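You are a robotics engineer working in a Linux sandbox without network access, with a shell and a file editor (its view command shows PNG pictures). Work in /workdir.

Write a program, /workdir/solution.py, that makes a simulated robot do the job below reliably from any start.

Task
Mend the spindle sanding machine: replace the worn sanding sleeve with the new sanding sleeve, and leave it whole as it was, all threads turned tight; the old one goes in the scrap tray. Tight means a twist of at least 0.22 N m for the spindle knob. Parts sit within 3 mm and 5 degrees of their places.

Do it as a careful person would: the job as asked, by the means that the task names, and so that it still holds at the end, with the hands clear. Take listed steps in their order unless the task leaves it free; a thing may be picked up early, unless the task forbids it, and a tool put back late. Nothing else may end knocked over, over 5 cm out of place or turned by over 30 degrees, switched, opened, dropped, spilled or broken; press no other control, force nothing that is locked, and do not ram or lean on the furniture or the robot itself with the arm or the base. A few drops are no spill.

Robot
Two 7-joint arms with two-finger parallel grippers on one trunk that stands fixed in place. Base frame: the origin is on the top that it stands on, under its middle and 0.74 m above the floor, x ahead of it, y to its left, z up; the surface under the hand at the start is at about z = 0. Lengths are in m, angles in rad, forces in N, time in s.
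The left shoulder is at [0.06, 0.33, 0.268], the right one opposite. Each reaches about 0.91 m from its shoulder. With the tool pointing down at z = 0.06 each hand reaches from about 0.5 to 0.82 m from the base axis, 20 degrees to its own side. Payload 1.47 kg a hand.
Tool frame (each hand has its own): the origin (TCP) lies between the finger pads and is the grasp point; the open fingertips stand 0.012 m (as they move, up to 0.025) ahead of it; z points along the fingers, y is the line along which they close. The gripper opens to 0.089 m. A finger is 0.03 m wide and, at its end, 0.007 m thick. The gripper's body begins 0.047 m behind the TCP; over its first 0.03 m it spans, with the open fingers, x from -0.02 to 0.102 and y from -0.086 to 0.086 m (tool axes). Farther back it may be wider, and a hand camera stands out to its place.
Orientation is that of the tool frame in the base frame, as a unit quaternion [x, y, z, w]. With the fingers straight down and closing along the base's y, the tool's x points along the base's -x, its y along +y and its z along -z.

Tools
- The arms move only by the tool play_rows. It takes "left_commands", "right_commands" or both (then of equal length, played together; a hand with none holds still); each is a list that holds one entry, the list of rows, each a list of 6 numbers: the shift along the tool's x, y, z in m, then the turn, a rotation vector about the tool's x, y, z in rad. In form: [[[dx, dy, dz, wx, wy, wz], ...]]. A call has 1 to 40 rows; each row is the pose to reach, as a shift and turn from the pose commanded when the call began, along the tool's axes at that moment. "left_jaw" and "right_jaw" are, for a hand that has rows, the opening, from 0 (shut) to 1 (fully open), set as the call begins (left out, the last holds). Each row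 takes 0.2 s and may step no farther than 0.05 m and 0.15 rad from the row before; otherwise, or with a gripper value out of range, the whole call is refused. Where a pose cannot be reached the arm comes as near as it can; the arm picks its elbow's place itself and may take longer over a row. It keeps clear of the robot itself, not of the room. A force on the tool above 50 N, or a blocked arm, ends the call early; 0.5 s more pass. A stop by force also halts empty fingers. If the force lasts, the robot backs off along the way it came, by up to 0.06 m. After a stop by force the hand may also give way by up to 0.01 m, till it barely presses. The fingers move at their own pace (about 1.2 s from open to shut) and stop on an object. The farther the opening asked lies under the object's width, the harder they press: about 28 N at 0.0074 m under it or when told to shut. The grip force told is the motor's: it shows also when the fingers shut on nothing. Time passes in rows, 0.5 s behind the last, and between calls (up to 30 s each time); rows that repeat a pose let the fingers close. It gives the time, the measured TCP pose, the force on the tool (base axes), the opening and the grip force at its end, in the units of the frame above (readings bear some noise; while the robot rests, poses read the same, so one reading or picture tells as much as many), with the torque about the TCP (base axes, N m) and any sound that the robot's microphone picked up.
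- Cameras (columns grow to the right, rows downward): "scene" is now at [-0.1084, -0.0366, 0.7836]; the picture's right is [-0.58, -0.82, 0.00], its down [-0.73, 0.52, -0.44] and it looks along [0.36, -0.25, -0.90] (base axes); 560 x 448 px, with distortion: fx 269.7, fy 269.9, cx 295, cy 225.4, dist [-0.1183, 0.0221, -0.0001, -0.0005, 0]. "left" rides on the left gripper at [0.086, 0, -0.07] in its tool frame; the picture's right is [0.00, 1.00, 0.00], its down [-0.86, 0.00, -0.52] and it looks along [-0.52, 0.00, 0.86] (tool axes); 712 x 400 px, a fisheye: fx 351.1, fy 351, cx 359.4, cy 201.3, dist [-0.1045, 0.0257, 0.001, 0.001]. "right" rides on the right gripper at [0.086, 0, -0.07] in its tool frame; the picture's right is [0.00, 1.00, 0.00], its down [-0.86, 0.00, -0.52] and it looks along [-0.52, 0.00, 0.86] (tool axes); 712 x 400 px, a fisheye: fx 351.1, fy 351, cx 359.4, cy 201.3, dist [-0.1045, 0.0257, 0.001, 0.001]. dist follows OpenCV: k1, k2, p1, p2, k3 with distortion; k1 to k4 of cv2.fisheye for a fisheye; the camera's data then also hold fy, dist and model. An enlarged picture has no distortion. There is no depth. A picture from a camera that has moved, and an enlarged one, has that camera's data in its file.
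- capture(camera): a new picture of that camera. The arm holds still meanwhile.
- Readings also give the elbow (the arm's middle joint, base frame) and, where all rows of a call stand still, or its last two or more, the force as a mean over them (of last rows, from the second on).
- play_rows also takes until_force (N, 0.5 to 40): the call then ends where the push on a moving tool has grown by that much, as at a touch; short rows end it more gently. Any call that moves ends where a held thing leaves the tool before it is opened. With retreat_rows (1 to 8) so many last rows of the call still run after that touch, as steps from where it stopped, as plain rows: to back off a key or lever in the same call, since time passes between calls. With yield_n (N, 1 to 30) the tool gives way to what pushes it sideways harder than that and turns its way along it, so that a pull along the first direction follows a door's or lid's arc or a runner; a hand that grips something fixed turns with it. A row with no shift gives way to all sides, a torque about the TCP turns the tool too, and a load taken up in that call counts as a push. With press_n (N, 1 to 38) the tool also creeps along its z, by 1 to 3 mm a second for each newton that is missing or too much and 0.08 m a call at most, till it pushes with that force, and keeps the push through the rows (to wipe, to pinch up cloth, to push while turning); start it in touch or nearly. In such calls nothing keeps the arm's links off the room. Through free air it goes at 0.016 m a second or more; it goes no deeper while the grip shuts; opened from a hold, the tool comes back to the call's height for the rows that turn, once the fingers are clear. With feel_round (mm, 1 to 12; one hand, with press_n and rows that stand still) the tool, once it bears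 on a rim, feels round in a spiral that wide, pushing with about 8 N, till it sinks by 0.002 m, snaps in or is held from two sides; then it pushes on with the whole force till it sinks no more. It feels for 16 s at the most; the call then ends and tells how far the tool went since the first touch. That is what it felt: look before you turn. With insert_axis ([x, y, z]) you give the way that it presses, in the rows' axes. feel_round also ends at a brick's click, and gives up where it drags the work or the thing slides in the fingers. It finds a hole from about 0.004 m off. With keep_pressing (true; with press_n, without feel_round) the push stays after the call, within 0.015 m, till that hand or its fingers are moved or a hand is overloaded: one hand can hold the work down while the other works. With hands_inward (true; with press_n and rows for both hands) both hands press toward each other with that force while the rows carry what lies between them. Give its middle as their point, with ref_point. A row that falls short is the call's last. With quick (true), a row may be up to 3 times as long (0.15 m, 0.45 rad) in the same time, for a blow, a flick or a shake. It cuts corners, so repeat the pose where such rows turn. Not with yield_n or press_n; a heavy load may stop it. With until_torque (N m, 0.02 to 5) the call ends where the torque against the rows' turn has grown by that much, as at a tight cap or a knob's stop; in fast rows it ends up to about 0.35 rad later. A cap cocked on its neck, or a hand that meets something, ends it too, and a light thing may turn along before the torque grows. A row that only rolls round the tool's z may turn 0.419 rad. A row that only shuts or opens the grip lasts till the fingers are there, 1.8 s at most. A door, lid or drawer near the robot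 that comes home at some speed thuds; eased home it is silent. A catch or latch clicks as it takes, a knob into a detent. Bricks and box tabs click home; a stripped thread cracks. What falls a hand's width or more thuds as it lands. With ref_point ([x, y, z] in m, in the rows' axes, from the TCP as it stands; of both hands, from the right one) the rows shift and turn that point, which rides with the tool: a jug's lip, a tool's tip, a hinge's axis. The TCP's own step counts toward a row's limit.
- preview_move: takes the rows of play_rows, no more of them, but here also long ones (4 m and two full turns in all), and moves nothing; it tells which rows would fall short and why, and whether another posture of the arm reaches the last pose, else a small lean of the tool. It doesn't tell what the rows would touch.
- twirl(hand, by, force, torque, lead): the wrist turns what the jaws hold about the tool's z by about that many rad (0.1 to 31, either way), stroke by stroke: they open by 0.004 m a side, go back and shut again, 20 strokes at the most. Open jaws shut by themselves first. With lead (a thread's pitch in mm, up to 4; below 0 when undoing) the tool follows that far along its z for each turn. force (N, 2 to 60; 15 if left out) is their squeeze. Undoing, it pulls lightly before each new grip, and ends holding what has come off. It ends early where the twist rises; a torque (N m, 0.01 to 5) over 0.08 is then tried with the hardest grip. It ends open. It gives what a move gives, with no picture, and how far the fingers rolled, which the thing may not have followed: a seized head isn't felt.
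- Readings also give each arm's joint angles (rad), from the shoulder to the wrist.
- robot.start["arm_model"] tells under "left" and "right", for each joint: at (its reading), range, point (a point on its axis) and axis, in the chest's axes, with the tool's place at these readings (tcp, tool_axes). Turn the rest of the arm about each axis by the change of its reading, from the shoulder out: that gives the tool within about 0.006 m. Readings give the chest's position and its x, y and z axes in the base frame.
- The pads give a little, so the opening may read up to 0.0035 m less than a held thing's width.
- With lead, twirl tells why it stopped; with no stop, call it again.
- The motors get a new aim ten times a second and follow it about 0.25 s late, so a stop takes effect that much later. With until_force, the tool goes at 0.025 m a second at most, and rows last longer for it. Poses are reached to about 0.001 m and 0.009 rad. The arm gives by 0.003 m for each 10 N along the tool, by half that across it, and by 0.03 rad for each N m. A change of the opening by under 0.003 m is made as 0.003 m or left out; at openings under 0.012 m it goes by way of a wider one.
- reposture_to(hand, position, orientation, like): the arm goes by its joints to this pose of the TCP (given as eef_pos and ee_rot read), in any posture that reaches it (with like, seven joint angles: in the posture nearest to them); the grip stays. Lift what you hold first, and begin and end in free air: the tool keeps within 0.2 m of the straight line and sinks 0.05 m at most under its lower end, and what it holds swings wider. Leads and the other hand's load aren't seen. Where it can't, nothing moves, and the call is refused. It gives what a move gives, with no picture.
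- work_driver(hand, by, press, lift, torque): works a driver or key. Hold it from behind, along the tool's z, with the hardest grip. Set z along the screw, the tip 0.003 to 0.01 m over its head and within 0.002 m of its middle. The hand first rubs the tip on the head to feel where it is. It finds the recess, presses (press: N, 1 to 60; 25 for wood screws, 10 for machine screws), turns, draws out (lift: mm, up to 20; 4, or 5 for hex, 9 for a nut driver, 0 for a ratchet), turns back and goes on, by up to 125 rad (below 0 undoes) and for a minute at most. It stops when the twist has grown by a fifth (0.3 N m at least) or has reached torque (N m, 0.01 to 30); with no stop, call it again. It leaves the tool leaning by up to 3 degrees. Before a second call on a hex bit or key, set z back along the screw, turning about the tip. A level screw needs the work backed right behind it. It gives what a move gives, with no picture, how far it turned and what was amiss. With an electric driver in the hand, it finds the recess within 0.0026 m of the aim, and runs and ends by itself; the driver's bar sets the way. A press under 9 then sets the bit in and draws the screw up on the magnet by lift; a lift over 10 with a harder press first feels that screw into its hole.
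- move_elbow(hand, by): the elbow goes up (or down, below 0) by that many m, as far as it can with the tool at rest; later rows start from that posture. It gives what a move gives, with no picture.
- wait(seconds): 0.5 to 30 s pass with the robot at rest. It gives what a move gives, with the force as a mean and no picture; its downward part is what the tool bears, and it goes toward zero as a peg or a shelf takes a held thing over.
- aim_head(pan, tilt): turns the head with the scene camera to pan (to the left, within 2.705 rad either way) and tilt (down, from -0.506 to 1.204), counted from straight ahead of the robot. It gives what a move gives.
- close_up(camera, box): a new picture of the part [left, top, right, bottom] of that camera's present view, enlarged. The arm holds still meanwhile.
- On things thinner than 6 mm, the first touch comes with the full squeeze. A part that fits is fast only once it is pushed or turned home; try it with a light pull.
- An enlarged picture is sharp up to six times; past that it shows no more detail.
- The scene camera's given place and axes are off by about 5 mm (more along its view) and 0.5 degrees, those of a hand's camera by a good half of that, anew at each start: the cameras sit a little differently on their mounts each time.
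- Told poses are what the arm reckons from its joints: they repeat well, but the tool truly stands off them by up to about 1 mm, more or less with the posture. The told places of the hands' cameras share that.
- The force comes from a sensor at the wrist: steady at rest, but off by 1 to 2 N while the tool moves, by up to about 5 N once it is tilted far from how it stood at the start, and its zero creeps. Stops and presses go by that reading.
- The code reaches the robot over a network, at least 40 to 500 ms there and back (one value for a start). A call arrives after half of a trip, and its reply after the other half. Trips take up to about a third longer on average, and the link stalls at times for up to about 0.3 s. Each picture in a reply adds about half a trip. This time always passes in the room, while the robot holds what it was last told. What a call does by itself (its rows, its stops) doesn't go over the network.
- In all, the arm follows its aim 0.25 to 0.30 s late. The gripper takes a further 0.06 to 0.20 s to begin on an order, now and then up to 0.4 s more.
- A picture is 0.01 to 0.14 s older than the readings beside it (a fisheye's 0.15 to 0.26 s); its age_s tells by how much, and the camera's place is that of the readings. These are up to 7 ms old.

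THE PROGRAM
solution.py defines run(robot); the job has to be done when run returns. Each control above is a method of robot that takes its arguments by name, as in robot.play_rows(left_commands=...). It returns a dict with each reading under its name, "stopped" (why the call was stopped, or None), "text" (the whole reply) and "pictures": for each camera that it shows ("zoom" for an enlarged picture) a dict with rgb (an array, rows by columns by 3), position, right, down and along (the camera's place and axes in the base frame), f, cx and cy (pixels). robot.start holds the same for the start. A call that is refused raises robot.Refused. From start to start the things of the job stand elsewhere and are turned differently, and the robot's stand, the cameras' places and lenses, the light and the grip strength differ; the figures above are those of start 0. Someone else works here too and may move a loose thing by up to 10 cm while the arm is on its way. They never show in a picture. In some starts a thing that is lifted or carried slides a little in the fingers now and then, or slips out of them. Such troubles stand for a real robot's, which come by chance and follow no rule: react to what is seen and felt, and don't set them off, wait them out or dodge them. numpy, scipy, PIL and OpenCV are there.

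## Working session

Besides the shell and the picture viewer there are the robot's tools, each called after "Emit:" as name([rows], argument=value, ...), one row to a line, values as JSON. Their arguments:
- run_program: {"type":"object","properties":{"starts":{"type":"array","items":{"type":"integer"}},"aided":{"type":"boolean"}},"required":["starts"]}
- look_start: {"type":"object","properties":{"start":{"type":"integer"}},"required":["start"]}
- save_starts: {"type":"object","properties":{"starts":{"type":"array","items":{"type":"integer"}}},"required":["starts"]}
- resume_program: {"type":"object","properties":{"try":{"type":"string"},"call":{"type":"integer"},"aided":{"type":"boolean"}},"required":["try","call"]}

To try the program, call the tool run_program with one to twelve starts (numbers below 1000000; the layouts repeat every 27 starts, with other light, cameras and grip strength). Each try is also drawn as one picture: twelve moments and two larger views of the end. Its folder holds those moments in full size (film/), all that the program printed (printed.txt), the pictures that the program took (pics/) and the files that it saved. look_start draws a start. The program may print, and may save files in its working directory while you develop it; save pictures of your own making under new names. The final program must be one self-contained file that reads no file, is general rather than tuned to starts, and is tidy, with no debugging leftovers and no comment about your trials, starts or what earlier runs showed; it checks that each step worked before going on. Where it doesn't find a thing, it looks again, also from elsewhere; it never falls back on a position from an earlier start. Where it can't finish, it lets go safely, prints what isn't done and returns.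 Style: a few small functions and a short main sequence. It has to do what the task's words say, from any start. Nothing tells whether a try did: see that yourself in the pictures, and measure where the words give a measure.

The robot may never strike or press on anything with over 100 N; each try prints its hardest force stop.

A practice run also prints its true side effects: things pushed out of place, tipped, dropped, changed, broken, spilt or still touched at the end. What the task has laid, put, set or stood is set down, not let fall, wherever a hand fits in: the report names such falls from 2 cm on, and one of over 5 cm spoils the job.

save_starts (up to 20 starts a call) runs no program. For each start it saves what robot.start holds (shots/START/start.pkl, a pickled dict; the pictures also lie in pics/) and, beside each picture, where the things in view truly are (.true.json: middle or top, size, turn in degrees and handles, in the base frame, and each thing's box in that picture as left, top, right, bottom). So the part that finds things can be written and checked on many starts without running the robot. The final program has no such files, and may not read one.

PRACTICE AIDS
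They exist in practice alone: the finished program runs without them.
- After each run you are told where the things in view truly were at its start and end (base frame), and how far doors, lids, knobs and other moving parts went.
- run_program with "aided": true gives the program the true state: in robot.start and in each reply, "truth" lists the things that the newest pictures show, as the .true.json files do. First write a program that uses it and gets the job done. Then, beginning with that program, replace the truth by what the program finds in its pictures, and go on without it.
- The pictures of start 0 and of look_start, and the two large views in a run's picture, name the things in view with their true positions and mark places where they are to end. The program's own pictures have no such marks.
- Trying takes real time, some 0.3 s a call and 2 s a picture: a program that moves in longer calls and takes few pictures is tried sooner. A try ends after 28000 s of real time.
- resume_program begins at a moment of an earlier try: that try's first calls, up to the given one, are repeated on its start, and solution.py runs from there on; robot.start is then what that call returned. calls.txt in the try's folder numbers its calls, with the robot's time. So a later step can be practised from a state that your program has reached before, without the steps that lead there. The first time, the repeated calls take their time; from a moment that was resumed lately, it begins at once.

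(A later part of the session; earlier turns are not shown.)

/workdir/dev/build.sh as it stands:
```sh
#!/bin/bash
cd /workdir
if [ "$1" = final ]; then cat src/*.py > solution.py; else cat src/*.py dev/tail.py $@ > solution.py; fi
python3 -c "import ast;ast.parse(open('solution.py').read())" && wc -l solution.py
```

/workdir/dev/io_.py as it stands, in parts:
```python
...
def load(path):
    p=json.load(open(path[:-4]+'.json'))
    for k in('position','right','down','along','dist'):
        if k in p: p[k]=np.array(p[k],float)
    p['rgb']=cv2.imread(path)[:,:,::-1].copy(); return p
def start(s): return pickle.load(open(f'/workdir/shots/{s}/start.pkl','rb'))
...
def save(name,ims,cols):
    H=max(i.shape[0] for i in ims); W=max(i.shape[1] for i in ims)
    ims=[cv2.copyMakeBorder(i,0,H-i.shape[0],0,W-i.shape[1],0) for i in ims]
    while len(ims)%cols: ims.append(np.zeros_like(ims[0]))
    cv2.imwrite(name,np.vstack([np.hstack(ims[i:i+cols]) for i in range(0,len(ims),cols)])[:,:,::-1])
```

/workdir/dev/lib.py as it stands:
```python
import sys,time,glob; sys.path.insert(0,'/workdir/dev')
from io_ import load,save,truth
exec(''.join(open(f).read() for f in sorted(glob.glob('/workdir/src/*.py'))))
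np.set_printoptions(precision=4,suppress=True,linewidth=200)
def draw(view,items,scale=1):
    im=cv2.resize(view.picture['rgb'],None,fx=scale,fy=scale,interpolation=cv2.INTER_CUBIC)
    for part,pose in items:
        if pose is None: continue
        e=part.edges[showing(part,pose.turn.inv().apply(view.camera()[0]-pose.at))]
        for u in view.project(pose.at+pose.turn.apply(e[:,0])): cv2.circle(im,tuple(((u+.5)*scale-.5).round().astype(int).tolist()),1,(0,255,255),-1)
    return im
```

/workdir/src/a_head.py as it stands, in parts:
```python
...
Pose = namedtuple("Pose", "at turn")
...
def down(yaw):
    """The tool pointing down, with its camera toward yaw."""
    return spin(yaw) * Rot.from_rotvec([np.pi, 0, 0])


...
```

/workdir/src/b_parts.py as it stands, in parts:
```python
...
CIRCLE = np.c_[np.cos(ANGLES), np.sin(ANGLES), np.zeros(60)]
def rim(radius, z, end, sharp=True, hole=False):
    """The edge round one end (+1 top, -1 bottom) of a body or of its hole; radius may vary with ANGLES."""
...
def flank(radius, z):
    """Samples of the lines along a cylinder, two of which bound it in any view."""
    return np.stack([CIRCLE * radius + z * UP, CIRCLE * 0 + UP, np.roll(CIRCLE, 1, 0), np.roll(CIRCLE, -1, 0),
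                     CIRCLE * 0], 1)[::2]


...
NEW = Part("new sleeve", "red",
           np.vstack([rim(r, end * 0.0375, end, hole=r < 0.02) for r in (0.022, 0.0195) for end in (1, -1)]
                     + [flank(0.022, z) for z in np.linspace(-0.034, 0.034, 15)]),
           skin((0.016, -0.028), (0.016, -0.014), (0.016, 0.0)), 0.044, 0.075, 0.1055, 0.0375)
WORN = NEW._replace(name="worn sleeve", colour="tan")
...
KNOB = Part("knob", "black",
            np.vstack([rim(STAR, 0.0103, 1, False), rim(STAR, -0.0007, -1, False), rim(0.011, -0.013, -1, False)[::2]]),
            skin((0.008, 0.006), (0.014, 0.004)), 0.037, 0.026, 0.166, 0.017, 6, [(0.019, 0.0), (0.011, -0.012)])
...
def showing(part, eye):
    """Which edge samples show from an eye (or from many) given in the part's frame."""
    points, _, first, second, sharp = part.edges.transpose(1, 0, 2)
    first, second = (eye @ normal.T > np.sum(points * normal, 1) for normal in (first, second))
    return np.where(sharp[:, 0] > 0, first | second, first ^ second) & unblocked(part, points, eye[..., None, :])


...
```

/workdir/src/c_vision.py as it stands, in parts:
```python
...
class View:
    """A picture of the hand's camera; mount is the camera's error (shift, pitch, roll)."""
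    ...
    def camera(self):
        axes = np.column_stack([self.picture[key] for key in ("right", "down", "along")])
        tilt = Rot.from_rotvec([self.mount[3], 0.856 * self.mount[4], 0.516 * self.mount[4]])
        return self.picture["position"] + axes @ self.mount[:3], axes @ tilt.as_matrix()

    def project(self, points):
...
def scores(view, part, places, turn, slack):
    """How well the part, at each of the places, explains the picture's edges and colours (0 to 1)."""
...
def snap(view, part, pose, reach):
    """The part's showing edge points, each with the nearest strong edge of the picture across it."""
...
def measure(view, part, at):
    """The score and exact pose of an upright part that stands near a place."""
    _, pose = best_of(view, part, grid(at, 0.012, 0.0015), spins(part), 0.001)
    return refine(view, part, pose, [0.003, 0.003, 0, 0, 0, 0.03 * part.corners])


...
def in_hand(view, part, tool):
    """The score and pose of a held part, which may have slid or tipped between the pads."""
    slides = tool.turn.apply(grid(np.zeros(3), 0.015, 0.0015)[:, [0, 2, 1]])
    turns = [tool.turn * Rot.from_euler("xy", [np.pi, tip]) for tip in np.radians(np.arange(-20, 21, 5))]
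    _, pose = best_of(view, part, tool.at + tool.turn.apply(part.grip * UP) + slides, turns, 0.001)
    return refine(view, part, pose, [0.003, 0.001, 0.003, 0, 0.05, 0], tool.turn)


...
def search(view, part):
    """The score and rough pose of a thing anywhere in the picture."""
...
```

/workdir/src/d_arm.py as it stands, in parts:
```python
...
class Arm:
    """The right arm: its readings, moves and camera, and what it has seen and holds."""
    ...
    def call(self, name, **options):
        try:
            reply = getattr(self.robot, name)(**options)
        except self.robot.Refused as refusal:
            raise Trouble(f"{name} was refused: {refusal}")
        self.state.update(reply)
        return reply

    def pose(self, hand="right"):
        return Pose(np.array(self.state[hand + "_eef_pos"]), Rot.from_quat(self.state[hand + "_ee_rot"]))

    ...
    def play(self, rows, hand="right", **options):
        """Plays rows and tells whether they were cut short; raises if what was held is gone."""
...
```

```bash
cd /workdir; cat > dev/p.sh <<'E'
#!/bin/bash
# p.sh run from to : compact print
sed -n "${2:-1},${3:-9999}p" /workdir/runs/$1*/printed.txt | sed -E "s/ +/ /g; s/0\.([0-9])/.\1/g; s/\{'right_jaw': ([0-9.]+)\}/J\1/; s/\{'until_force': ([0-9.]+)\}/UF\1/; s/stopped in row ([0-9]+) \(right hand\): /r\1 /; s/the force on the tool changed.*/force/; s/ g=[0-9.]+//" | cut -c1-${W:-200}
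E
chmod +x dev/p.sh; dev/p.sh 016 1 48; echo ...; dev/p.sh 016 | grep -n -A200 "== park knob" | cut -d- -f2- | grep -v "^ #[0-9]* close_up" | head -130
```

```text
 #1 play0 t=3.2 p=[ .5496 -.3302 .3571] yaw=3.142 z=[0. 0.] F=[.0, .0, .0] T=.0 w=.0888 
 #2 play3 J1.0 t=4.8 p=[ .5495 -.3301 .3999] yaw=3.142 z=[.002 0. ] F=[.0, .1, -.1] T=.0 w=.0888 
 #3 repo0 {'hand': 'right'} t=9.0 p=[ .3315 -.2611 .38 ] yaw=.249 z=[.002 0. ] F=[.4, -.1, .1] T=.0 w=.0888 
 #4 capture new [.198, .099, .038]/0 drum[.24, -.195, .149]/0 spin[.24, -.195, .166]/0 worn[.24, -.195, .106]/0
 * search new sleeve .65 [.195 .095 .0375] rv=[0. 0. 0.] (.1s)
 * search tray .71 [ .225 -.525 .015] rv=[0. 0. 0.] (.2s)
 * search machine .53 [ .235 -.195 .068] rv=[0. 0. 0.] (.0s)
== calibrate t=9.0
 #5 play5 t=12.2 p=[ .2345 -.1951 .3004] yaw=.662 z=[-.006 -.002] F=[.1, .2, .0] T=.0 w=.0888 
 #6 capture new [.198, .099, .038]/0 drum[.24, -.195, .149]/0 spin[.24, -.195, .166]/0 worn[.24, -.195, .106]/0
 * search machine .56 [ .235 -.2 .068] rv=[0. 0. 0.] (.0s)
 * measure machine .52 [ .2351 -.1985 .068 ] rv=[0. 0. 0.] (.0s)
 #7 capture new [.198, .099, .038]/0 drum[.24, -.195, .149]/0 spin[.24, -.195, .166]/0 worn[.24, -.195, .106]/0
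 #8 close_up 
 #9 play14 t=18.2 p=[ .235 -.1981 .2143] yaw=-.931 z=[.006 .004] F=[.2, .0, .1] T=.0 w=.0888 
 #10 capture new [.198, .099, .038]/0 drum[.24, -.195, .149]/0 spin[.24, -.195, .166]/0 worn[.24, -.195, .106]/0
 #11 close_up 
 #12 play14 t=23.6 p=[ .2356 -.1981 .2154] yaw=.643 z=[-.001 .002] F=[.1, -.2, .0] T=.0 w=.0888 
 #13 capture new [.198, .099, .038]/0 drum[.24, -.195, .149]/0 spin[.24, -.195, .166]/0 worn[.24, -.195, .106]/0
 #14 close_up 
 #15 play14 t=28.8 p=[ .2354 -.1988 .2148] yaw=2.213 z=[-.002 .001] F=[.2, .2, -.1] T=.01 w=.0888 
 #16 capture new [.198, .099, .038]/0 drum[.24, -.195, .149]/0 spin[.24, -.195, .166]/0 worn[.24, -.195, .106]/0
 #17 close_up 
 * measure knob .64 [ .236 -.1985 .166 ] rv=[ 0. 0. -.2] (.1s)
 * measure machine .54 [ .2351 -.1994 .068 ] rv=[0. 0. 0.] (.0s)
 * measure knob .64 [ .236 -.1985 .166 ] rv=[ 0. 0. -.2] (.1s)
 * measure machine .43 [ .2354 -.192 .068 ] rv=[0. 0. 0.] (.0s)
 * measure knob .48 [ .2383 -.1937 .166 ] rv=[ 0. 0. -1.2] (.1s)
 * measure machine .49 [ .2352 -.1985 .068 ] rv=[0. 0. 0.] (.0s)
 * measure knob .41 [ .2374 -.1969 .166 ] rv=[ 0. 0. -6.4] (.1s)
 * measure machine .39 [ .2423 -.1987 .068 ] rv=[0. 0. 0.] (.0s)
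 * measure knob .48 [ .2396 -.197 .166 ] rv=[ 0. 0. -.7] (.1s)
 mount [-.2032 -1.7782 -7.0326 3.061 -2.3802]
== unscrew knob t=28.8
 #18 play4 t=32.6 p=[ .2352 -.1988 .3 ] yaw=2.220 z=[-.003 -.005] F=[.0, -.1, -.1] T=-.01 w=.0888 
 #19 play14 t=36.4 p=[ .2348 -.1982 .3 ] yaw=.639 z=[.004 .001] F=[.2, .0, .2] T=.01 w=.0888 
 #20 capture new [.198, .099, .038]/0 drum[.24, -.195, .149]/0 spin[.24, -.195, .166]/0 worn[.24, -.195, .106]/0
 * search machine .60 [ .24 -.195 .068] rv=[0. 0. 0.] (.0s)
 * measure machine .54 [ .2391 -.1942 .068 ] rv=[0. 0. 0.] (.0s)
 #21 play4 t=39.0 p=[ .2391 -.1943 .2202] yaw=.641 z=[.004 .001] F=[.1, -.3, -.2] T=.0 w=.0888 
 #22 capture new [.198, .099, .038]/0 drum[.24, -.195, .149]/0 spin[.24, -.195, .166]/0 worn[.24, -.195, .106]/0
 #23 close_up 
 * measure machine .73 [ .2388 -.1951 .068 ] rv=[0. 0. 0.] (.0s)
 * on_spindle knob .63 [ .2388 -.1953 .1659] rv=[ 0. 0. -.1] (.0s)
 #24 play14 J.66 t=44.3 p=[ .2383 -.195 .2206] yaw=-1.050 z=[-.003 -.001] F=[.2, -.1, -.2] T=.0 w=.0588 
 #25 play9 UF8 t=47.2 p=[ .2392 -.1953 .1828] yaw=-1.049 z=[-.003 -.001] F=[.2, -.1, -.1] T=.01 w=.0588 
 #26 play1 J.0 t=49.0 p=[ .2398 -.1946 .1829] yaw=-1.049 z=[0. 0.] F=[2.5, 2.5, .0] T=-.03 w=.0364 
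 #27 play8 t=51.7 p=[ .2402 -.1956 .1837] yaw=2.096 z=[0. .004] F=[2.7, -1.7, 2.4] T=.04 w=.0364 
...
121:== park knob t=181.4
 #92 play3 t=183.0 p=[ .2382 -.1953 .26 ] yaw=2.172 z=[-.004 0. ] F=[.1, -.1, -.5] T=.02 w=.0364 
 #93 capture new [.198, .099, .038]/0 drum[.238, -.196, .149]/0 spin[.238, -.195, .243]/0 worn[.238, -.196, .106]/0
 #94 play22 t=189.2 p=[ .4547 -.561 .2605] yaw=-.526 z=[.001 .004] F=[.0, -.2, -.6] T=.02 w=.0364 
 #95 capture new [.198, .099, .038]/0 drum[.238, -.196, .149]/0 spin[.455, -.56, .244]/0 worn[.238, -.196, .106]/0
 #96 preview every row is in reach
 #97 play2 t=191.9 p=[ .4554 -.5594 .2602] yaw=-.526 z=[-.005 -.003] F=[.0, -.2, -.6] T=.02 w=.0364 
 #98 play5 t=193.9 p=[ .4559 -.5603 .1094] yaw=-.526 z=[ .008 -.002] F=[.2, -.1, -.5] T=.02 w=.0364 
 #99 capture new [.198, .099, .038]/0 drum[.238, -.196, .149]/0 spin[.456, -.56, .093]/1 worn[.238, -.196, .106]/0
 * in_hand knob .45 [ .4584 -.5624 .0959] rv=[ -.2 -1.3 -3.2] rel=[ 3.1071 .5608 -3.4671] tip=[-.877 -0. ] (.2s)
 #101 play16 UF8 t=199.7 p=[ .4521 -.5574 .0387] yaw=-.526 z=[ .008 -.002] F=[.2, -.2, -.4] T=.02 w=.0364 
 #102 play14 UF3 t=202.1 p=[ .4528 -.5588 .0299] yaw=-.526 z=[ .008 -.002] F=[.0, .0, -.1] T=.02 w=.0364 STOP r7 force
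 #103 play1 J.66 t=203.8 p=[ .4519 -.5583 .0298] yaw=-.526 z=[ .008 -.002] F=[.0, -.2, -.1] T=.03 w=.0583 
 #104 play5 t=205.8 p=[ .4521 -.5581 .0997] yaw=-.526 z=[ .008 -.002] F=[.1, -.2, -.2] T=.01 w=.0583 
 #105 capture new [.198, .099, .038]/0 drum[.238, -.196, .149]/0 spin[.453, -.559, .013]/0 worn[.238, -.196, .106]/0
 * measure knob .35 [ .4522 -.5592 .013 ] rv=[ 0. 0. 29.6] (.1s)
== take_off washer t=205.8
 #106 play7 t=208.9 p=[ .4528 -.5579 .3002] yaw=-.528 z=[.006 0. ] F=[.1, -.2, -.3] T=.01 w=.0583 
 #107 play16 t=213.2 p=[ .2397 -.194 .2992] yaw=.645 z=[ .004 -.001] F=[.2, .0, .0] T=.02 w=.0583 
 #108 capture new [.198, .099, .038]/0 drum[.238, -.196, .149]/0 spin[.453, -.559, .013]/0 worn[.238, -.196, .106]/0
 * search machine .55 [ .235 -.195 .068] rv=[0. 0. 0.] (.1s)
 * measure machine .53 [ .2374 -.1953 .068 ] rv=[0. 0. 0.] (.0s)
 #109 play3 t=215.6 p=[ .2375 -.1954 .2205] yaw=.645 z=[ .003 -.001] F=[.1, -.1, -.2] T=.02 w=.0583 
 #110 capture new [.198, .099, .038]/0 drum[.238, -.196, .149]/0 spin[.453, -.559, .013]/0 worn[.238, -.196, .106]/0
 * measure machine .71 [ .2371 -.1964 .068 ] rv=[0. 0. 0.] (.0s)
 * on_spindle washer .75 [ .237 -.1966 .1482] rv=[0. 0. 0.] (.0s)
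 #112 play2 J.79 t=218.4 p=[ .2369 -.1964 .2207] yaw=.643 z=[-.003 .003] F=[-.2, -.2, -.1] T=.01 w=.0696 
 #113 play12 UF8 t=221.8 p=[ .2369 -.1967 .1689] yaw=.654 z=[ .001 -.004] F=[.0, -.4, -.2] T=.01 w=.0696 
 #114 play1 J.0 t=224.2 p=[ .237 -.1967 .1692] yaw=.652 z=[ .003 -.001] F=[-.1, -.1, .1] T=.01 w=.0475 
 #115 play8 UF20 t=226.9 p=[ .2368 -.1967 .2021] yaw=.652 z=[ .003 -.001] F=[.1, -.2, -.5] T=.01 w=.0475 
== park washer t=226.9
 #116 play3 t=228.5 p=[ .2371 -.197 .2605] yaw=.652 z=[ .001 -.004] F=[.0, .0, -.5] T=.02 w=.0475 
 #117 capture new [.198, .099, .038]/0 drum[.238, -.196, .24]/0 spin[.453, -.559, .013]/0 worn[.238, -.196, .106]/0
 #118 play12 t=232.7 p=[ .394 -.4857 .2593] yaw=-.438 z=[.001 .004] F=[.2, .0, -.4] T=.02 w=.0475 
 #119 capture new [.198, .099, .038]/0 drum[.396, -.486, .238]/1 spin[.453, -.559, .013]/0 worn[.238, -.196, .106]/0
 #120 preview every row is in reach
 #121 play2 t=235.4 p=[ .3949 -.484 .2587] yaw=-.427 z=[-.005 -.003] F=[.1, -.1, -.5] T=.01 w=.0475 
 #122 play5 t=237.4 p=[ .3956 -.4851 .1061] yaw=-.436 z=[-.002 .002] F=[.1, .0, -.5] T=.02 w=.0475 
 #123 capture new [.198, .099, .038]/0 drum[.397, -.485, .086]/0 spin[.453, -.559, .013]/0 worn[.238, -.196, .106]/0
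 * in_hand washer .82 [ .3956 -.4856 .0848] rv=[ .2 .3 -25. ] rel=[.2766 .4619 .2968] tip=[ .2135 -0. ] (.1s)
 #125 play15 UF8 t=242.9 p=[ .3954 -.4843 .0374] yaw=-.436 z=[ .005 -.003] F=[.2, .0, -.4] T=.02 w=.0475 
 #126 play13 UF3 t=245.7 p=[ .3958 -.4846 .0251] yaw=-.436 z=[-.003 .003] F=[-.1, .0, .7] T=.02 w=.0475 STOP r9 force
 #127 play1 J.79 t=247.3 p=[ .3958 -.4847 .0251] yaw=-.438 z=[-.003 .003] F=[.2, .0, .2] T=.02 w=.0696 
 #128 play5 t=249.3 p=[ .3954 -.4851 .0954] yaw=-.438 z=[-.003 .003] F=[.2, .0, -.4] T=.01 w=.0696 
 #129 capture new [.198, .099, .038]/0 drum[.397, -.485, .005]/0 spin[.453, -.559, .013]/0 worn[.238, -.196, .106]/0
 * measure washer .78 [ .3966 -.4857 .0045] rv=[0. 0. 0.] (.0s)
== take_off worn sleeve t=249.3
 #130 play7 t=252.4 p=[ .3951 -.4843 .2999] yaw=-.438 z=[-.003 .003] F=[.2, -.1, .0] T=.01 w=.0696 
 #131 play12 t=255.8 p=[ .2367 -.1962 .2999] yaw=.652 z=[.002 .001] F=[.3, -.1, -.1] T=.02 w=.0696 
 #132 capture new [.198, .099, .038]/0 drum[.397, -.485, .005]/0 spin[.453, -.559, .013]/0 worn[.238, -.196, .106]/0
 * search machine .59 [ .235 -.195 .068] rv=[0. 0. 0.] (.0s)
 * measure machine .54 [ .2371 -.1953 .068 ] rv=[0. 0. 0.] (.0s)
 #133 play3 t=258.2 p=[ .2369 -.1952 .2204] yaw=.652 z=[ .001 -.002] F=[.3, -.3, .2] T=.01 w=.0696 
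 #134 capture new [.198, .099, .038]/0 drum[.397, -.485, .005]/0 spin[.453, -.559, .013]/0 worn[.238, -.196, .106]/0
 * measure machine .73 [ .2373 -.1963 .068 ] rv=[0. 0. 0.] (.0s)
 * on_spindle worn sleeve .55 [ .2367 -.1968 .1044] rv=[0. 0. 0.] (.0s)
 #136 play2 J.74 t=261.1 p=[ .2374 -.1964 .2205] yaw=.643 z=[ .003 -.001] F=[.4, -.2, .0] T=.01 w=.0655 
 #137 play17 UF8 t=265.5 p=[ .2365 -.1968 .1415] yaw=.652 z=[-.006 .004] F=[.3, -.1, .0] T=.01 w=.0655 
 #138 play1 J.0 t=267.8 p=[ .2369 -.1973 .1417] yaw=.649 z=[-.005 .003] F=[3.5, -3.1, .2] T=.0 w=.0415 
 #139 play24 UF20 t=273.6 p=[ .236 -.1971 .2516] yaw=.651 z=[-.005 .003] F=[.3, -.2, -.3] T=.02 w=.0415 
== scrap worn sleeve t=273.6
 #140 play2 t=275.1 p=[ .2359 -.1972 .2597] yaw=.651 z=[-.005 .003] F=[.2, -.3, -.3] T=.02 w=.0415 
 #141 play13 t=278.7 p=[ .2239 -.5252 .2598] yaw=-.875 z=[ .002 -.001] F=[.3, -.1, -.1] T=.02 w=.0415 
 #142 capture new [.198, .099, .038]/0 drum[.397, -.485, .005]/0 spin[.453, -.559, .013]/0 worn[.226, -.527, .223]/1
 * search tray .60 [ .225 -.53 .015] rv=[0. 0. 0.] (.2s)
 * measure tray .63 [ .225 -.5258 .015 ] rv=[0. 0. 1.8] (.1s)
 #143 preview every row is in reach
 #144 play2 t=281.5 p=[ .2251 -.5252 .2596] yaw=-.866 z=[ .002 -.001] F=[.4, -.2, -.1] T=.01 w=.0415 
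 #145 play4 t=283.4 p=[ .2242 -.5257 .1591] yaw=-.874 z=[.003 .001] F=[.4, -.3, -.2] T=.01 w=.0415 
 #146 capture new [.198, .099, .038]/0 drum[.397, -.485, .005]/0 spin[.453, -.559, .013]/0 worn[.226, -.527, .123]/0
 * in_hand worn sleeve .51 [ .222 -.5245 .1197] rv=[ .2 .2 -5.1] rel=[-2.3231 .9961 1.906 ] tip=[ .2926 -0. ] (.2s)
 #148 play15 UF8 t=289.0 p=[ .2271 -.5269 .0932] yaw=-.874 z=[.002 .004] F=[.4, -.2, -.2] T=.01 w=.0415 
 #149 play14 UF3 t=291.9 p=[ .2276 -.5273 .078 ] yaw=-.874 z=[.002 .004] F=[.2, -.2, .3] T=.02 w=.0415 STOP r10 force
 #150 play1 J.74 t=293.6 p=[ .2277 -.5273 .078 ] yaw=-.874 z=[.002 .004] F=[.3, -.2, .0] T=.02 w=.0655 
 #151 play5 t=295.6 p=[ .2275 -.5268 .1479] yaw=-.874 z=[.002 .004] F=[.3, -.3, -.1] T=.01 w=.0655 
 #152 capture new [.198, .099, .038]/0 drum[.397, -.485, .005]/0 spin[.453, -.559, .013]/0 worn[.23, -.529, .042]/0
 * measure worn sleeve .43 [ .2288 -.5296 .0415] rv=[0. 0. 0.] (.0s)
== pick_up new sleeve t=295.6
 #153 play5 t=298.3 p=[ .2274 -.526 .3003] yaw=-.874 z=[.002 .004] F=[.4, -.4, -.1] T=.01 w=.0655 
 #154 play23 t=303.9 p=[.2847 .0281 .2988] yaw=1.011 z=[-.003 -.004] F=[.3, -.3, -.2] T=.0 w=.0655 
 #155 play4 t=305.7 p=[.1954 .0946 .2994] yaw=1.257 z=[0. 0.] F=[.4, -.4, .0] T=.01 w=.0655 
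 #156 capture new [.198, .099, .038]/0 drum[.397, -.485, .005]/0 spin[.453, -.559, .013]/0 worn[.23, -.529, .042]/0
 * search new sleeve .71 [.195 .1 .0375] rv=[0. 0. 0.] (.1s)
 * measure new sleeve .71 [.1961 .0995 .0375] rv=[0. 0. 0.] (.0s)
 #157 preview every row is in reach
 #158 play2 t=308.4 p=[.1959 .0995 .2996] yaw=1.265 z=[-.003 0. ] F=[.4, -.2, .0] T=.01 w=.0655 
 #159 play5 J.74 t=31.4 p=[.1966 .0996 .1401] yaw=1.265 z=[-.003 0. ] F=[.3, -.1, .2] T=.01 w=.0655 
 #160 capture new [.198, .099, .038]/0 drum[.397, -.485, .005]/0 spin[.453, -.559, .013]/0 worn[.23, -.529, .042]/0
 * measure new sleeve .58 [.1965 .0986 .0375] rv=[0. 0. 0.] (.0s)
 #162 play2 J.74 t=313.3 p=[.1976 .0993 .1402] yaw=1.265 z=[ .005 -.004] F=[.3, -.1, .1] T=.01 w=.0655 
 #163 play15 UF8 t=317.3 p=[.196 .0985 .0748] yaw=1.267 z=[.002 .007] F=[.6, -.3, .1] T=.01 w=.0655 
 #164 play1 J.0 t=319.9 p=[.1961 .0987 .0751] yaw=1.267 z=[.002 .007] F=[.5, -.4, .4] T=.03 w=.0408 
== fit new sleeve t=319.9
 #165 play6 t=322.1 p=[.196 .0989 .2602] yaw=1.265 z=[.002 .007] F=[.6, -.2, -.2] T=.02 w=.0408 
 #166 play10 t=325.1 p=[ .2369 -.1952 .2606] yaw=.654 z=[-.004 -.001] F=[.6, -.2, -.2] T=.01 w=.0408 
 #167 capture new [.237, -.195, .223]/1 drum[.397, -.485, .005]/0 spin[.453, -.559, .013]/0 worn[.23, -.529, .042]/0
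 * search machine .59 [ .235 -.195 .068] rv=[0. 0. 0.] (.0s)
 * measure machine .55 [ .2361 -.1952 .068 ] rv=[0. 0. 0.] (.0s)
 #168 play2 t=327.2 p=[ .2366 -.1953 .2638] yaw=.645 z=[-.002 -.001] F=[.4, -.4, -.1] T=.01 w=.0408 
 #169 capture new [.237, -.195, .226]/1 drum[.397, -.485, .005]/0 spin[.453, -.559, .013]/0 worn[.23, -.529, .042]/0
 * measure machine .70 [ .2358 -.1958 .068 ] rv=[0. 0. 0.] (.0s)
 * in_hand new sleeve .45 [ .2342 -.1967 .2236] rv=[ .1 -.3 37. ] rel=[-2.7253 -.277 2.7228] tip=[-.3849 -0. ] (.3s)
 #171 play9 UF8 t=331.8 p=[ .2377 -.1942 .2246] yaw=.645 z=[-.004 -.001] F=[.5, -.3, -.2] T=.01 w=.0408 
 #172 play2 t=333.2 p=[ .239 -.1948 .2247] yaw=.645 z=[-.004 -.001] F=[.5, -.2, -.3] T=.02 w=.0408 
 #173 play40 UF10 t=335.6 p=[ .2385 -.1941 .2168] yaw=.645 z=[.008 .001] F=[.3, -.2, .0] T=.01 w=.0408 STOP r7 force
 #174 play1 {'press_n': 14, 'feel_round': 4} t=34.2 p=[ .2383 -.1939 .2026] yaw=.645 z=[ .008 -.01 ] F=[.3, -.8, .6] T=.03 w=.0408 STOP r1 it sank and bears again, or is held from two sides; the comma
Stopped: the new sleeve did not go home. Not done: fitting the new sleeve, fitting the washer, tightening the knob.
 #175 capture new [.238, -.194, .165]/4 drum[.397, -.485, .005]/0 spin[.453, -.559, .013]/0 worn[.23, -.529, .042]/0
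```

```bash
cd /workdir; ls runs/016_start1/pics | grep zoom.png | tr '\n' ' '; cat runs/016_start1/pics/171_zoom.json; sed -n 168,176p runs/016_start1/calls.txt | cut -c1-200; grep -h "#173" runs/016_start1/printed.txt
```

```text
009_zoom.png 013_zoom.png 017_zoom.png 021_zoom.png 029_zoom.png 127_zoom.png 139_zoom.png 154_zoom.png 167_zoom.png 180_zoom.png 196_zoom.png 206_zoom.png 168 327.2 s play_rows
169 327.8 s capture
170 328.4 s close_up
171 331.8 s play_rows
172 333.2 s play_rows
173 335.6 s play_rows
174 340.2 s play_rows
175 340.8 s capture
  #173 play40 {'until_force': 10} t=335.6 p=[ 0.2385 -0.1941  0.2168] yaw=0.645 z=[0.008 0.001] F=[0.3, -0.2, 0.0] T=0.01 w=0.0408 g=25.6 STOP stopped in row 7 (right hand): the force on the tool changed by as much as was asked; the commanded pose now lies on the row's lin cat: runs/016_start1/pics/171_zoom.json: No such file or directory
```

```bash
cd /workdir; cat > dev/t5.py <<'E'
exec(open('dev/lib.py').read())
mount=np.array([-.2032,-1.7782,-7.0326,3.061,-2.3802])*1e-3
def tool_of(pic):
    A=np.column_stack([pic[k] for k in('right','down','along')]); C=np.array([[0,1,0],[-0.8564,0,-0.5162],[-0.5162,0,0.8564]]).T
    R=Rot.from_matrix(A@C.T); return Pose(pic['position']-R.apply([0.086,0,-0.07]),R)
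ims=[]
for n,part in ((127,KNOB),(180,WORN),(206,NEW)):
    v=View(load(f'runs/016_start1/pics/{n}_zoom.png'),mount); tool=tool_of(v.picture)
    s,p=in_hand(v,part,tool); print(s,tool.at,v.picture['f']); ims.append(draw(v,[(part,p)]))
v=View(load('runs/016_start1/pics/196_zoom.png'),mount); s,p=measure(v,NEW,np.array([.1965,.0986,.0375])); ims.append(draw(v,[(NEW,p)]))
save('dev/v.png',ims,2)
E
python3 dev/t5.py
```

```text
0.4557270030288592 [ 0.4544 -0.5602  0.1099] 536.6
0.5110331629571461 [ 0.2228 -0.5255  0.1594] 626.0
0.5277200611680746 [ 0.2349 -0.1959  0.2637] 800.4
```

View /workdir/dev/v.png

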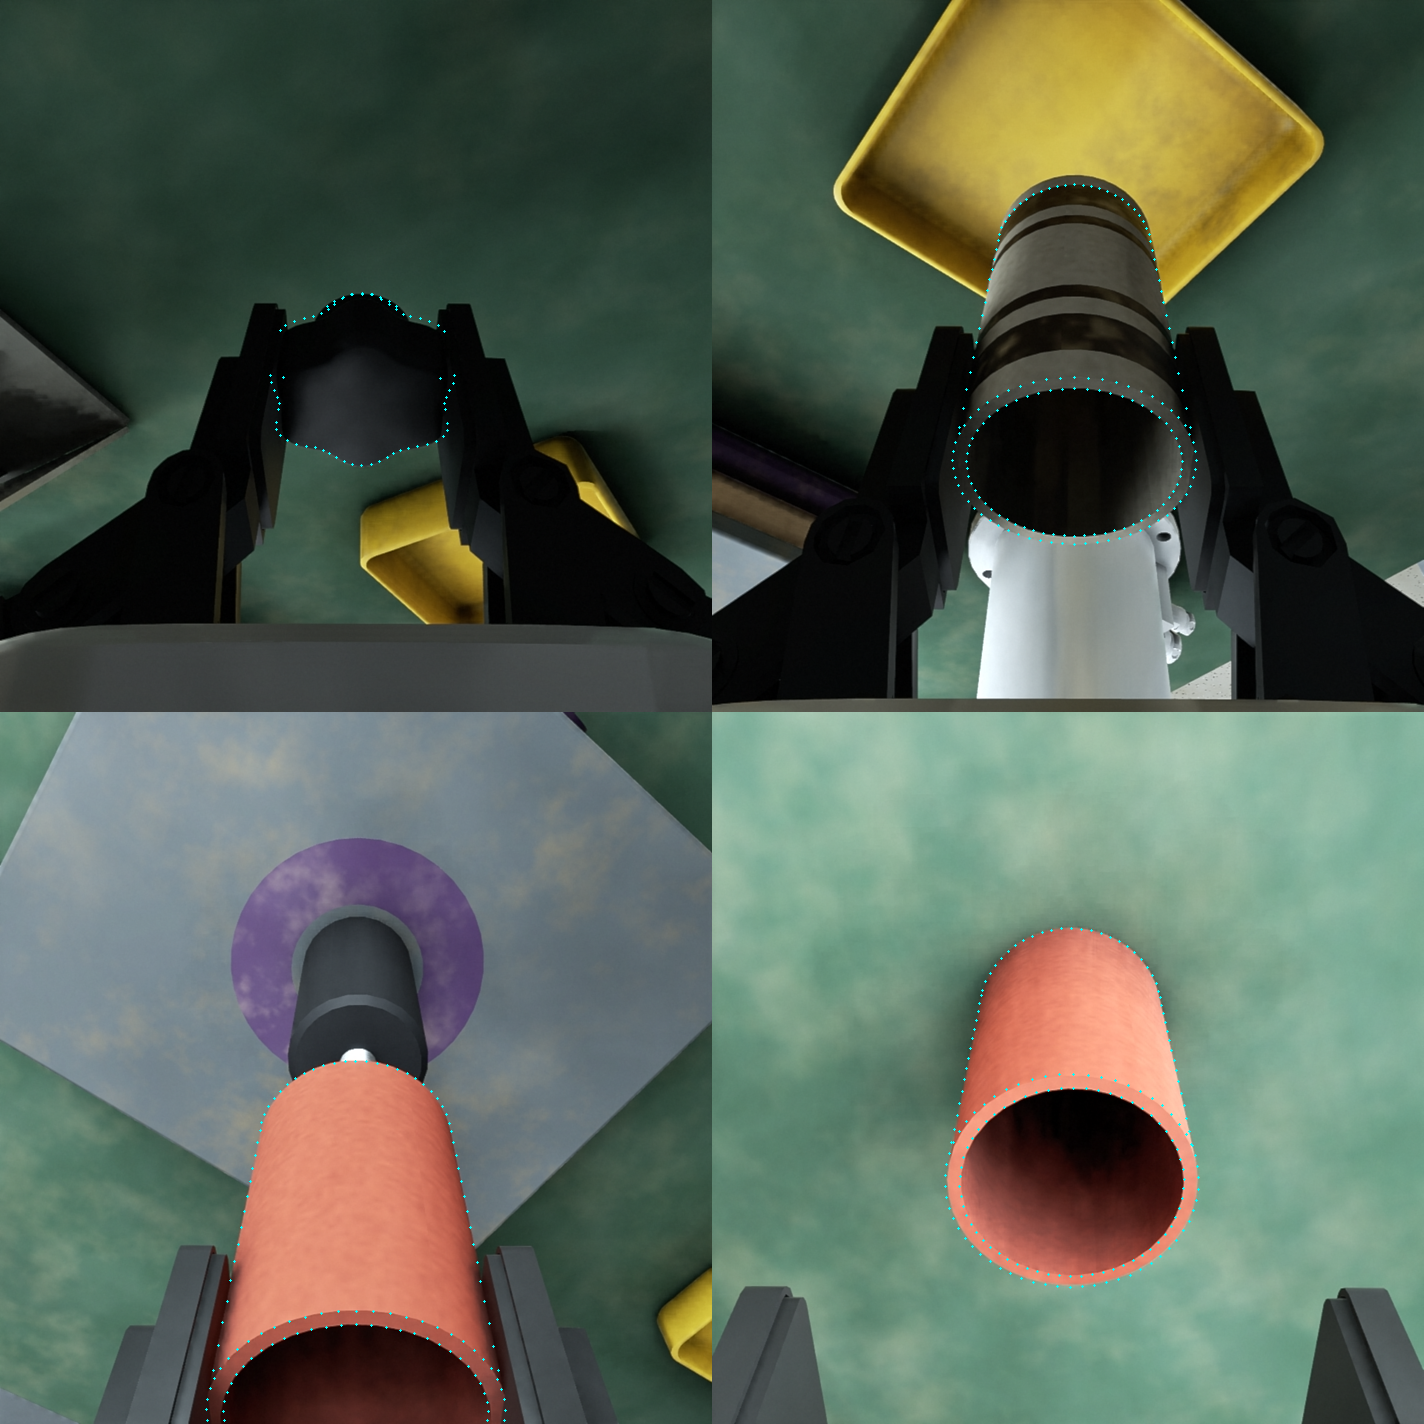

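```bash
cd /workdir; cat runs/016_start1/pics/206_zoom.json; echo; cat runs/016_start1/pics/205_right.json; echo; cat > /tmp/a.py <<'E'
exec(open('dev/lib.py').read())
import re,pickle
for s in (0,1,2,3):
    d=pickle.load(open(f'shots/{s}/start.pkl','rb')); p=d['pictures']['right']; R=Rot.from_quat(d['right_ee_rot'])
    print(s,R.inv().apply(p['position']-np.array(d['right_eef_pos'])),R.inv().apply(p['along']),R.inv().apply(p['right']))
L=open('runs/016_start1/printed.txt').read().split('\n'); last=None; P=[]
for l in L:
    m=re.search(r' p=\[(.*?)\] yaw=(\S+) z=\[(.*?)\]',l)
    if m: last=(np.array(m[1].split(),float),float(m[2]),np.array(m[3].split(),float))
    if ' capture' in l: P.append(last)
for f,(p,yaw,z) in zip(sorted(glob.glob('runs/016_start1/pics/*_right.png'))[1:],P):
    pic=load(f); R=Rot.from_rotvec([z[1],-z[0],0])*down(yaw)
    print(f[-13:-10],p,yaw,R.inv().apply(pic['position']-p)*1e3,R.inv().apply(pic['along']),R.inv().apply(pic['right']))
E
python3 /tmp/a.py
```

```text
{"position": [0.3039, -0.144, 0.3333], "right": [0.6012, -0.7991, -0.0008], "down": [-0.6821, -0.5136, 0.5207], "along": [-0.4165, -0.3124, -0.8538], "f": 800.4, "cx": 352.5, "cy": 438.6, "age_s": 0.228}
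{"position": [0.3039, -0.144, 0.3333], "right": [0.6012, -0.7991, -0.0008], "down": [-0.682, -0.5136, 0.5207], "along": [-0.4165, -0.3125, -0.8538], "f": 351.1, "cx": 359.4, "cy": 201.3, "fy": 351.0, "dist": [-0.1045, 0.0257, 0.001, 0.001], "model": "fisheye", "age_s": 0.226}
0 [ 0.0853 -0.0004 -0.071 ] [-0.5166  0.0021  0.8562] [-0.0024  1.     -0.004 ]
1 [ 0.0866 -0.0002 -0.0699] [-0.5164 -0.0005  0.8563] [-0.0008  1.      0.    ]
2 [ 0.0867 -0.0007 -0.0705] [-0.5181 -0.0001  0.8554] [0.0005 1.     0.0003]
3 [ 0.0856 -0.0006 -0.071 ] [-0.5187  0.0004  0.8549] [ 0.0005  1.     -0.0002]
005 [ 0.3315 -0.2611  0.38  ] 0.249 [ 84.4183  -0.3058 -69.6367] [-0.5195 -0.0002  0.8545] [0.0012 1.     0.001 ]
007 [ 0.2345 -0.1951  0.3004] 0.662 [ 84.6321   0.206  -70.0064] [-0.5184 -0.0022  0.8551] [-0.0018  1.      0.0014]
008 [ 0.2345 -0.1951  0.3004] 0.662 [ 84.6327   0.2063 -69.9064] [-0.5185 -0.0022  0.8551] [-0.0019  1.      0.0013]
012 [ 0.235  -0.1981  0.2143] -0.931 [ 85.4714   0.7594 -69.9754] [-0.5187  0.0013  0.855 ] [ 0.001   1.     -0.0011]
016 [ 0.2356 -0.1981  0.2154] 0.643 [ 84.6479  -0.3568 -70.1656] [-0.5183 -0.0006  0.8552] [-0.001   1.      0.0001]
020 [ 0.2354 -0.1988  0.2148] 2.213 [ 86.0196  -0.5217 -70.0277] [-0.5174 -0.0031  0.8558] [-0.0021  1.      0.0023]
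026 [ 0.2348 -0.1982  0.3   ] 0.639 [ 84.8461  -0.2098 -69.8779] [-0.5179 -0.0008  0.8554] [-0.0003  1.0001  0.0007]
028 [ 0.2391 -0.1943  0.2202] 0.641 [ 84.5261  -0.2792 -69.9795] [-0.518  -0.0018  0.8553] [-0.0019  1.      0.001 ]
119 [ 0.2382 -0.1953  0.26  ] 2.172 [ 85.4607  -1.0176 -69.6038] [-0.5164 -0.0009  0.8563] [-0.0003  1.      0.001 ]
121 [ 0.4547 -0.561   0.2605] -0.526 [ 84.6416   0.2594 -69.7984] [-0.5178  0.0011  0.8555] [-0.0004  1.     -0.0016]
126 [ 0.4559 -0.5603  0.1094] -0.526 [ 84.7624   0.6753 -70.3324] [-0.5179  0.0002  0.8554] [-0.0008  1.     -0.0008]
133 [ 0.4521 -0.5581  0.0997] -0.526 [ 84.9214   1.1595 -69.6322] [-0.518   0.0003  0.8553] [-0.0013  1.     -0.0011]
136 [ 0.2397 -0.194   0.2992] 0.645 [ 84.7029  -0.0081 -70.1808] [-0.5183 -0.0014  0.8553] [-0.0003  1.      0.0015]
138 [ 0.2375 -0.1954  0.2205] 0.645 [ 84.087   -0.4716 -70.0505] [-0.5172 -0.0009  0.8558] [-0.0006  1.0001  0.0007]
147 [ 0.2371 -0.197   0.2605] 0.652 [ 84.396   -0.518  -69.7403] [-0.5162 -0.0007  0.8564] [0.0011 1.     0.0015]
149 [ 0.394  -0.4857  0.2593] -0.438 [ 84.9818  -0.0227 -69.3677] [-0.5194  0.0016  0.8545] [ 0.0012  1.     -0.0011]
153 [ 0.3956 -0.4851  0.1061] -0.436 [ 84.7595   0.4024 -70.0259] [-0.5176 -0.0004  0.8556] [-0.0002  0.9999  0.0004]
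160 [ 0.3954 -0.4851  0.0954] -0.438 [ 84.7958   0.4714 -69.7396] [-0.5178  0.0009  0.8555] [ 0.0007  1.     -0.0005]
164 [ 0.2367 -0.1962  0.2999] 0.652 [ 84.5611  -0.4533 -70.0146] [-0.5189 -0.0008  0.8549] [-0.0019  1.     -0.0002]
166 [ 0.2369 -0.1952  0.2204] 0.652 [ 84.5369  -0.2077 -69.936 ] [-0.5167 -0.0026  0.8562] [-0.0022  1.      0.0015]
175 [ 0.2239 -0.5252  0.2598] -0.875 [ 85.1327   0.8215 -69.5264] [-0.5183  0.0013  0.8552] [-0.0002  1.     -0.0017]
179 [ 0.2242 -0.5257  0.1591] -0.874 [ 85.1594   0.9677 -70.0045] [-0.5196  0.0008  0.8544] [-0.0005  1.0001 -0.0012]
186 [ 0.2275 -0.5268  0.1479] -0.874 [ 85.0818   0.7334 -70.0555] [-0.5173  0.0017  0.8558] [-0.0005  1.0001 -0.0023]
191 [0.1954 0.0946 0.2994] 1.257 [ 85.0752  -0.9045 -70.2   ] [-0.5174 -0.0024  0.8558] [-0.0002  1.      0.0027]
195 [0.1966 0.0996 0.1401] 1.265 [ 85.2473  -1.0214 -70.0744] [-0.5168  0.0004  0.8561] [ 0.0004  1.     -0.0003]
203 [ 0.2369 -0.1952  0.2606] 0.654 [ 84.262   -0.0863 -69.5192] [-0.5175 -0.0017  0.8558] [-0.0049  1.     -0.0008]
205 [ 0.2366 -0.1953  0.2638] 0.645 [ 84.4678  -0.5612 -69.6857] [-0.5188 -0.0003  0.8549] [0.     1.     0.0004]
212 [ 0.2383 -0.1939  0.2026] 0.645 [ 84.6886  -0.3597 -69.7781] [-0.5181 -0.0012  0.8553] [0.0006 1.     0.0018]
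```

```bash
cd /workdir; cat > dev/x1.py <<'E'


def run(robot):
    arm = Arm(robot); Arm.call = _call
    arm.call("reposture_to", hand="right", position=[0.24, -0.3, 0.3], orientation=down(0.5).as_quat().tolist(), like=[0.25, -0.6, 0, 2.1, 0, 1.6, 0])
    P, R = np.array([0.24, -0.3, 0.3]), down(0.5)
    def step(tag, d, w=(0, 0, 0), n=1, hold=0, **k):
        nonlocal P, R
        rows = [(np.r_[d, w] * min(i + 1, n) / n).tolist() for i in range(n + hold)]
        arm.play(rows, **k); P = P + R.apply(d); R = R * Rot.from_rotvec(w)
        p = arm.pose(); print(tag, ((p.at - P) * 1e3).round(1), ((p.turn * R.inv()).as_rotvec() * 1e3).round(0))
    Z = np.zeros(3)
    for i in range(3): step('zero', Z)
    for i in range(4): step('z10', [0, 0, 0.01 * (-1) ** i], n=2)
    for i in range(4): step('z2', [0, 0, 0.002], n=1)
    for i in range(6): step('x.3', [0.0003, 0, 0])
    for i in range(4): step('x1', [0.001 * (-1) ** i, 0, 0])
    for i in range(4): step('y5', [0, 0.005 * (-1) ** i, 0], hold=3)
    for i in range(4): step('wx2', Z, [0.002, 0, 0])
    for i in range(4): step('wx20', Z, [0.02 * (-1) ** i, 0, 0])
    for i in range(4): step('z30uf', [0, 0, 0.03 * (-1) ** i], n=15, until_force=8)
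    for i in range(4): step('roll', Z, [0, 0, 1.0 * (-1) ** i], n=3)
    for i in range(2): step('zero', Z, n=5)
E
dev/build.sh dev/x1.py
```

```text
764 solution.py
```

Emit:
run_program(starts=[1], aided=true)

```text
start 1: the program ran to its end; ended at 74 s after 44 calls; force stops 0; side effects: none; picture: runs/017_start1/film.png
truly, at the start (base frame, m): new sanding sleeve middle [0.198, 0.099, 0.038], turned 176.0 degrees; drum washer middle [0.24, -0.195, 0.149], turned -90.0 degrees; spindle knob middle [0.24, -0.195, 0.166], turned -90.0 degrees; worn sanding sleeve middle [0.24, -0.195, 0.106], turned -90.0 degrees; sleeve tray top [0.225, -0.525, 0.004], turned -88.0 degrees; sander leaflet middle [0.498, -0.185, 0.133], turned -89.0 degrees; spindle sanding machine middle [0.241, -0.195, 0.085], turned -90.0 degrees
truly, at the end (base frame, m): new sanding sleeve middle [0.198, 0.099, 0.038], turned 176.0 degrees; drum washer middle [0.24, -0.195, 0.149], turned -90.0 degrees; spindle knob middle [0.24, -0.195, 0.166], turned -90.0 degrees; worn sanding sleeve middle [0.24, -0.195, 0.106], turned -90.0 degrees; sleeve tray top [0.225, -0.525, 0.004], turned -88.0 degrees; spindle sanding machine middle [0.241, -0.195, 0.085], turned -90.0 degrees; sander leaflet middle [0.498, -0.185, 0.133], turned -89.0 degrees; scrap tray middle [0.225, -0.525, 0.015], turned -88.0 degrees
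zero [0.1 0.1 0. ] [0. 0. 4.]
zero [0.1 0.1 0. ] [0. 0. 4.]
zero [0.1 0.1 0. ] [0. 0. 4.]
z10 [ 0.3 -0.1 -0.3] [0. 0. 4.]
z10 [0.4 0.  0.1] [0. 0. 5.]
z10 [ 0.4  0.  -0.3] [0. 0. 4.]
z10 [ 0.2  0.1 -0.2] [0. 0. 5.]
z2 [ 0.3 -0.1  0.5] [0. 0. 4.]
z2 [0.1 0.  0.5] [0. 0. 4.]
z2 [0.2 0.1 0.1] [0. 0. 4.]
z2 [ 0.   0.2 -0.1] [0. 0. 4.]
x.3 [-0.2  0.1  0.1] [0. 0. 4.]
x.3 [-0.4 -0.1  0.1] [0. 0. 4.]
x.3 [-0.7 -0.2  0.1] [0. 0. 4.]
x.3 [-0.5  0.7  0. ] [0. 0. 5.]
x.3 [ 0.2 -0.3 -0.2] [0. 0. 4.]
x.3 [-0.2 -0.4 -0.2] [0. 0. 4.]
x1 [-0.6  0.2  0. ] [0. 0. 5.]
x1 [-0.3 -0.5 -0.2] [0. 0. 4.]
x1 [-0.6 -0.  -0.4] [0. 0. 5.]
x1 [ 0.2  0.3 -0.5] [0. 0. 4.]
y5 [-0.4 -0.1 -0.2] [0. 0. 4.]
y5 [ 0.1  0.4 -0.4] [0. 0. 4.]
y5 [ 0.2  0.4 -0.6] [0. 0. 4.]
y5 [-0.1  0.  -0.5] [0. 0. 4.]
wx2 [-0.1  0.  -0.5] [-2. -1.  4.]
wx2 [-0.1  0.  -0.5] [-4. -2.  4.]
wx2 [-0.1  0.  -0.5] [-5. -3.  4.]
wx2 [-0.3  0.1  0.7] [-1.  4. -5.]
wx20 [-0.3  0.1  0.4] [-3. -2. -3.]
wx20 [-0.4  0.2  0.4] [ 3.  5. -3.]
wx20 [-0.3  0.   0.4] [-3. -2. -3.]
wx20 [-0.4  0.2  0.4] [ 3.  5. -3.]
z30uf [ 0.3 -0.3  0.1] [ 3.  5. -5.]
z30uf [-0.6  0.2  0.2] [ 3.  5. -3.]
z30uf [ 0.2 -0.1 -0.6] [ 3.  5. -3.]
z30uf [-0.2  0.   0.4] [ 3.  5. -3.]
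roll [ 0.   0.  -0.1] [-1. -3. -5.]
roll [ 0.   0.1 -0.3] [1. 4. 7.]
roll [ 0.2 -0.1 -0.5] [-3. -3. -5.]
roll [ 0.   0.  -0.3] [-0.  2.  4.]
zero [ 0.1  0.  -0.4] [-0.  2. -1.]
zero [ 0.1  0.  -0.4] [-0.  2. -1.]
```

```bash
cd /workdir; cat > dev/t6.py <<'E'
exec(open('dev/lib.py').read())
mount=np.array([-.2032,-1.7782,-7.0326,3.061,-2.3802])*1e-3
def tool_of(pic):
    A=np.column_stack([pic[k] for k in('right','down','along')]); C=np.array([[0,1,0],[-0.8553,0,-0.518],[-0.518,0,0.8553]]).T
    R=Rot.from_matrix(A@C.T); return Pose(pic['position']-R.apply([0.0856,0,-0.07]),R)
def ell(r,a,b): return r+a*CIRCLE[:,0]**2+b*CIRCLE[:,1]**2
def sleeve(d):
    E=[rim(ell(.022,d[0],d[1]),.0375,1),rim(ell(.0195+d[4],d[0],d[1]),.0375,1,hole=True),rim(ell(.022,d[2],d[3]),-.0375,-1)]
    for z in np.linspace(-.034,.005,12):
        s=(z+.0375)/.075; f=flank(1,z); f[:,0,:2]*=ell(.022,d[2]+s*(d[0]-d[2]),d[3]+s*(d[1]-d[3]))[::2,None]; E.append(f)
    return NEW._replace(edges=np.vstack(E))
ims=[]
for n,z in ((196,.1401-.0375),(206,.0376),(180,.0362)):
    v=View(load(f'runs/016_start1/pics/{n}_zoom.png'),mount); tool=tool_of(v.picture)
    def sc(x): return Pose(tool.at+tool.turn.apply([x[0],x[1],z]),tool.turn*Rot.from_euler('xy',[np.pi,0]))
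    x=np.zeros(7)
    for reach in (.002,.001,.0006,.0004):
        P=sleeve(x[2:]); pose=sc(x); m=showing(P,pose.turn.inv().apply(v.camera()[0]-pose.at)); _,px,nn=snap(v,P,pose,reach)
        def f(x):
            p=sc(x); return np.r_[np.sum((v.project(p.at+p.turn.apply(sleeve(x[2:]).edges[m,0]))-px)*nn,1)/(reach/3),x*30]
        x=least_squares(f,x,x_scale=.001,loss='cauchy').x
    print(n,x*1e3,scores(v,sleeve(x[2:]),sc(x).at[None],sc(x).turn,.0006)); ims.append(draw(v,[(sleeve(x[2:]),sc(x))])[100:,150:570])
save('dev/v.png',ims,3)
E
python3 dev/t6.py
```

```text
196 [-0.7121  1.4444 -0.3599 -0.2717 -0.0343 -0.1332  0.0631] [0.6575]
206 [-1.2784  0.0431  1.7043 -0.6109  1.479  -0.6702  0.1413] [0.4942]
180 [ 2.3812  0.0242 -0.8329 -1.1465 -2.7315 -0.5648  0.2098] [0.]
```

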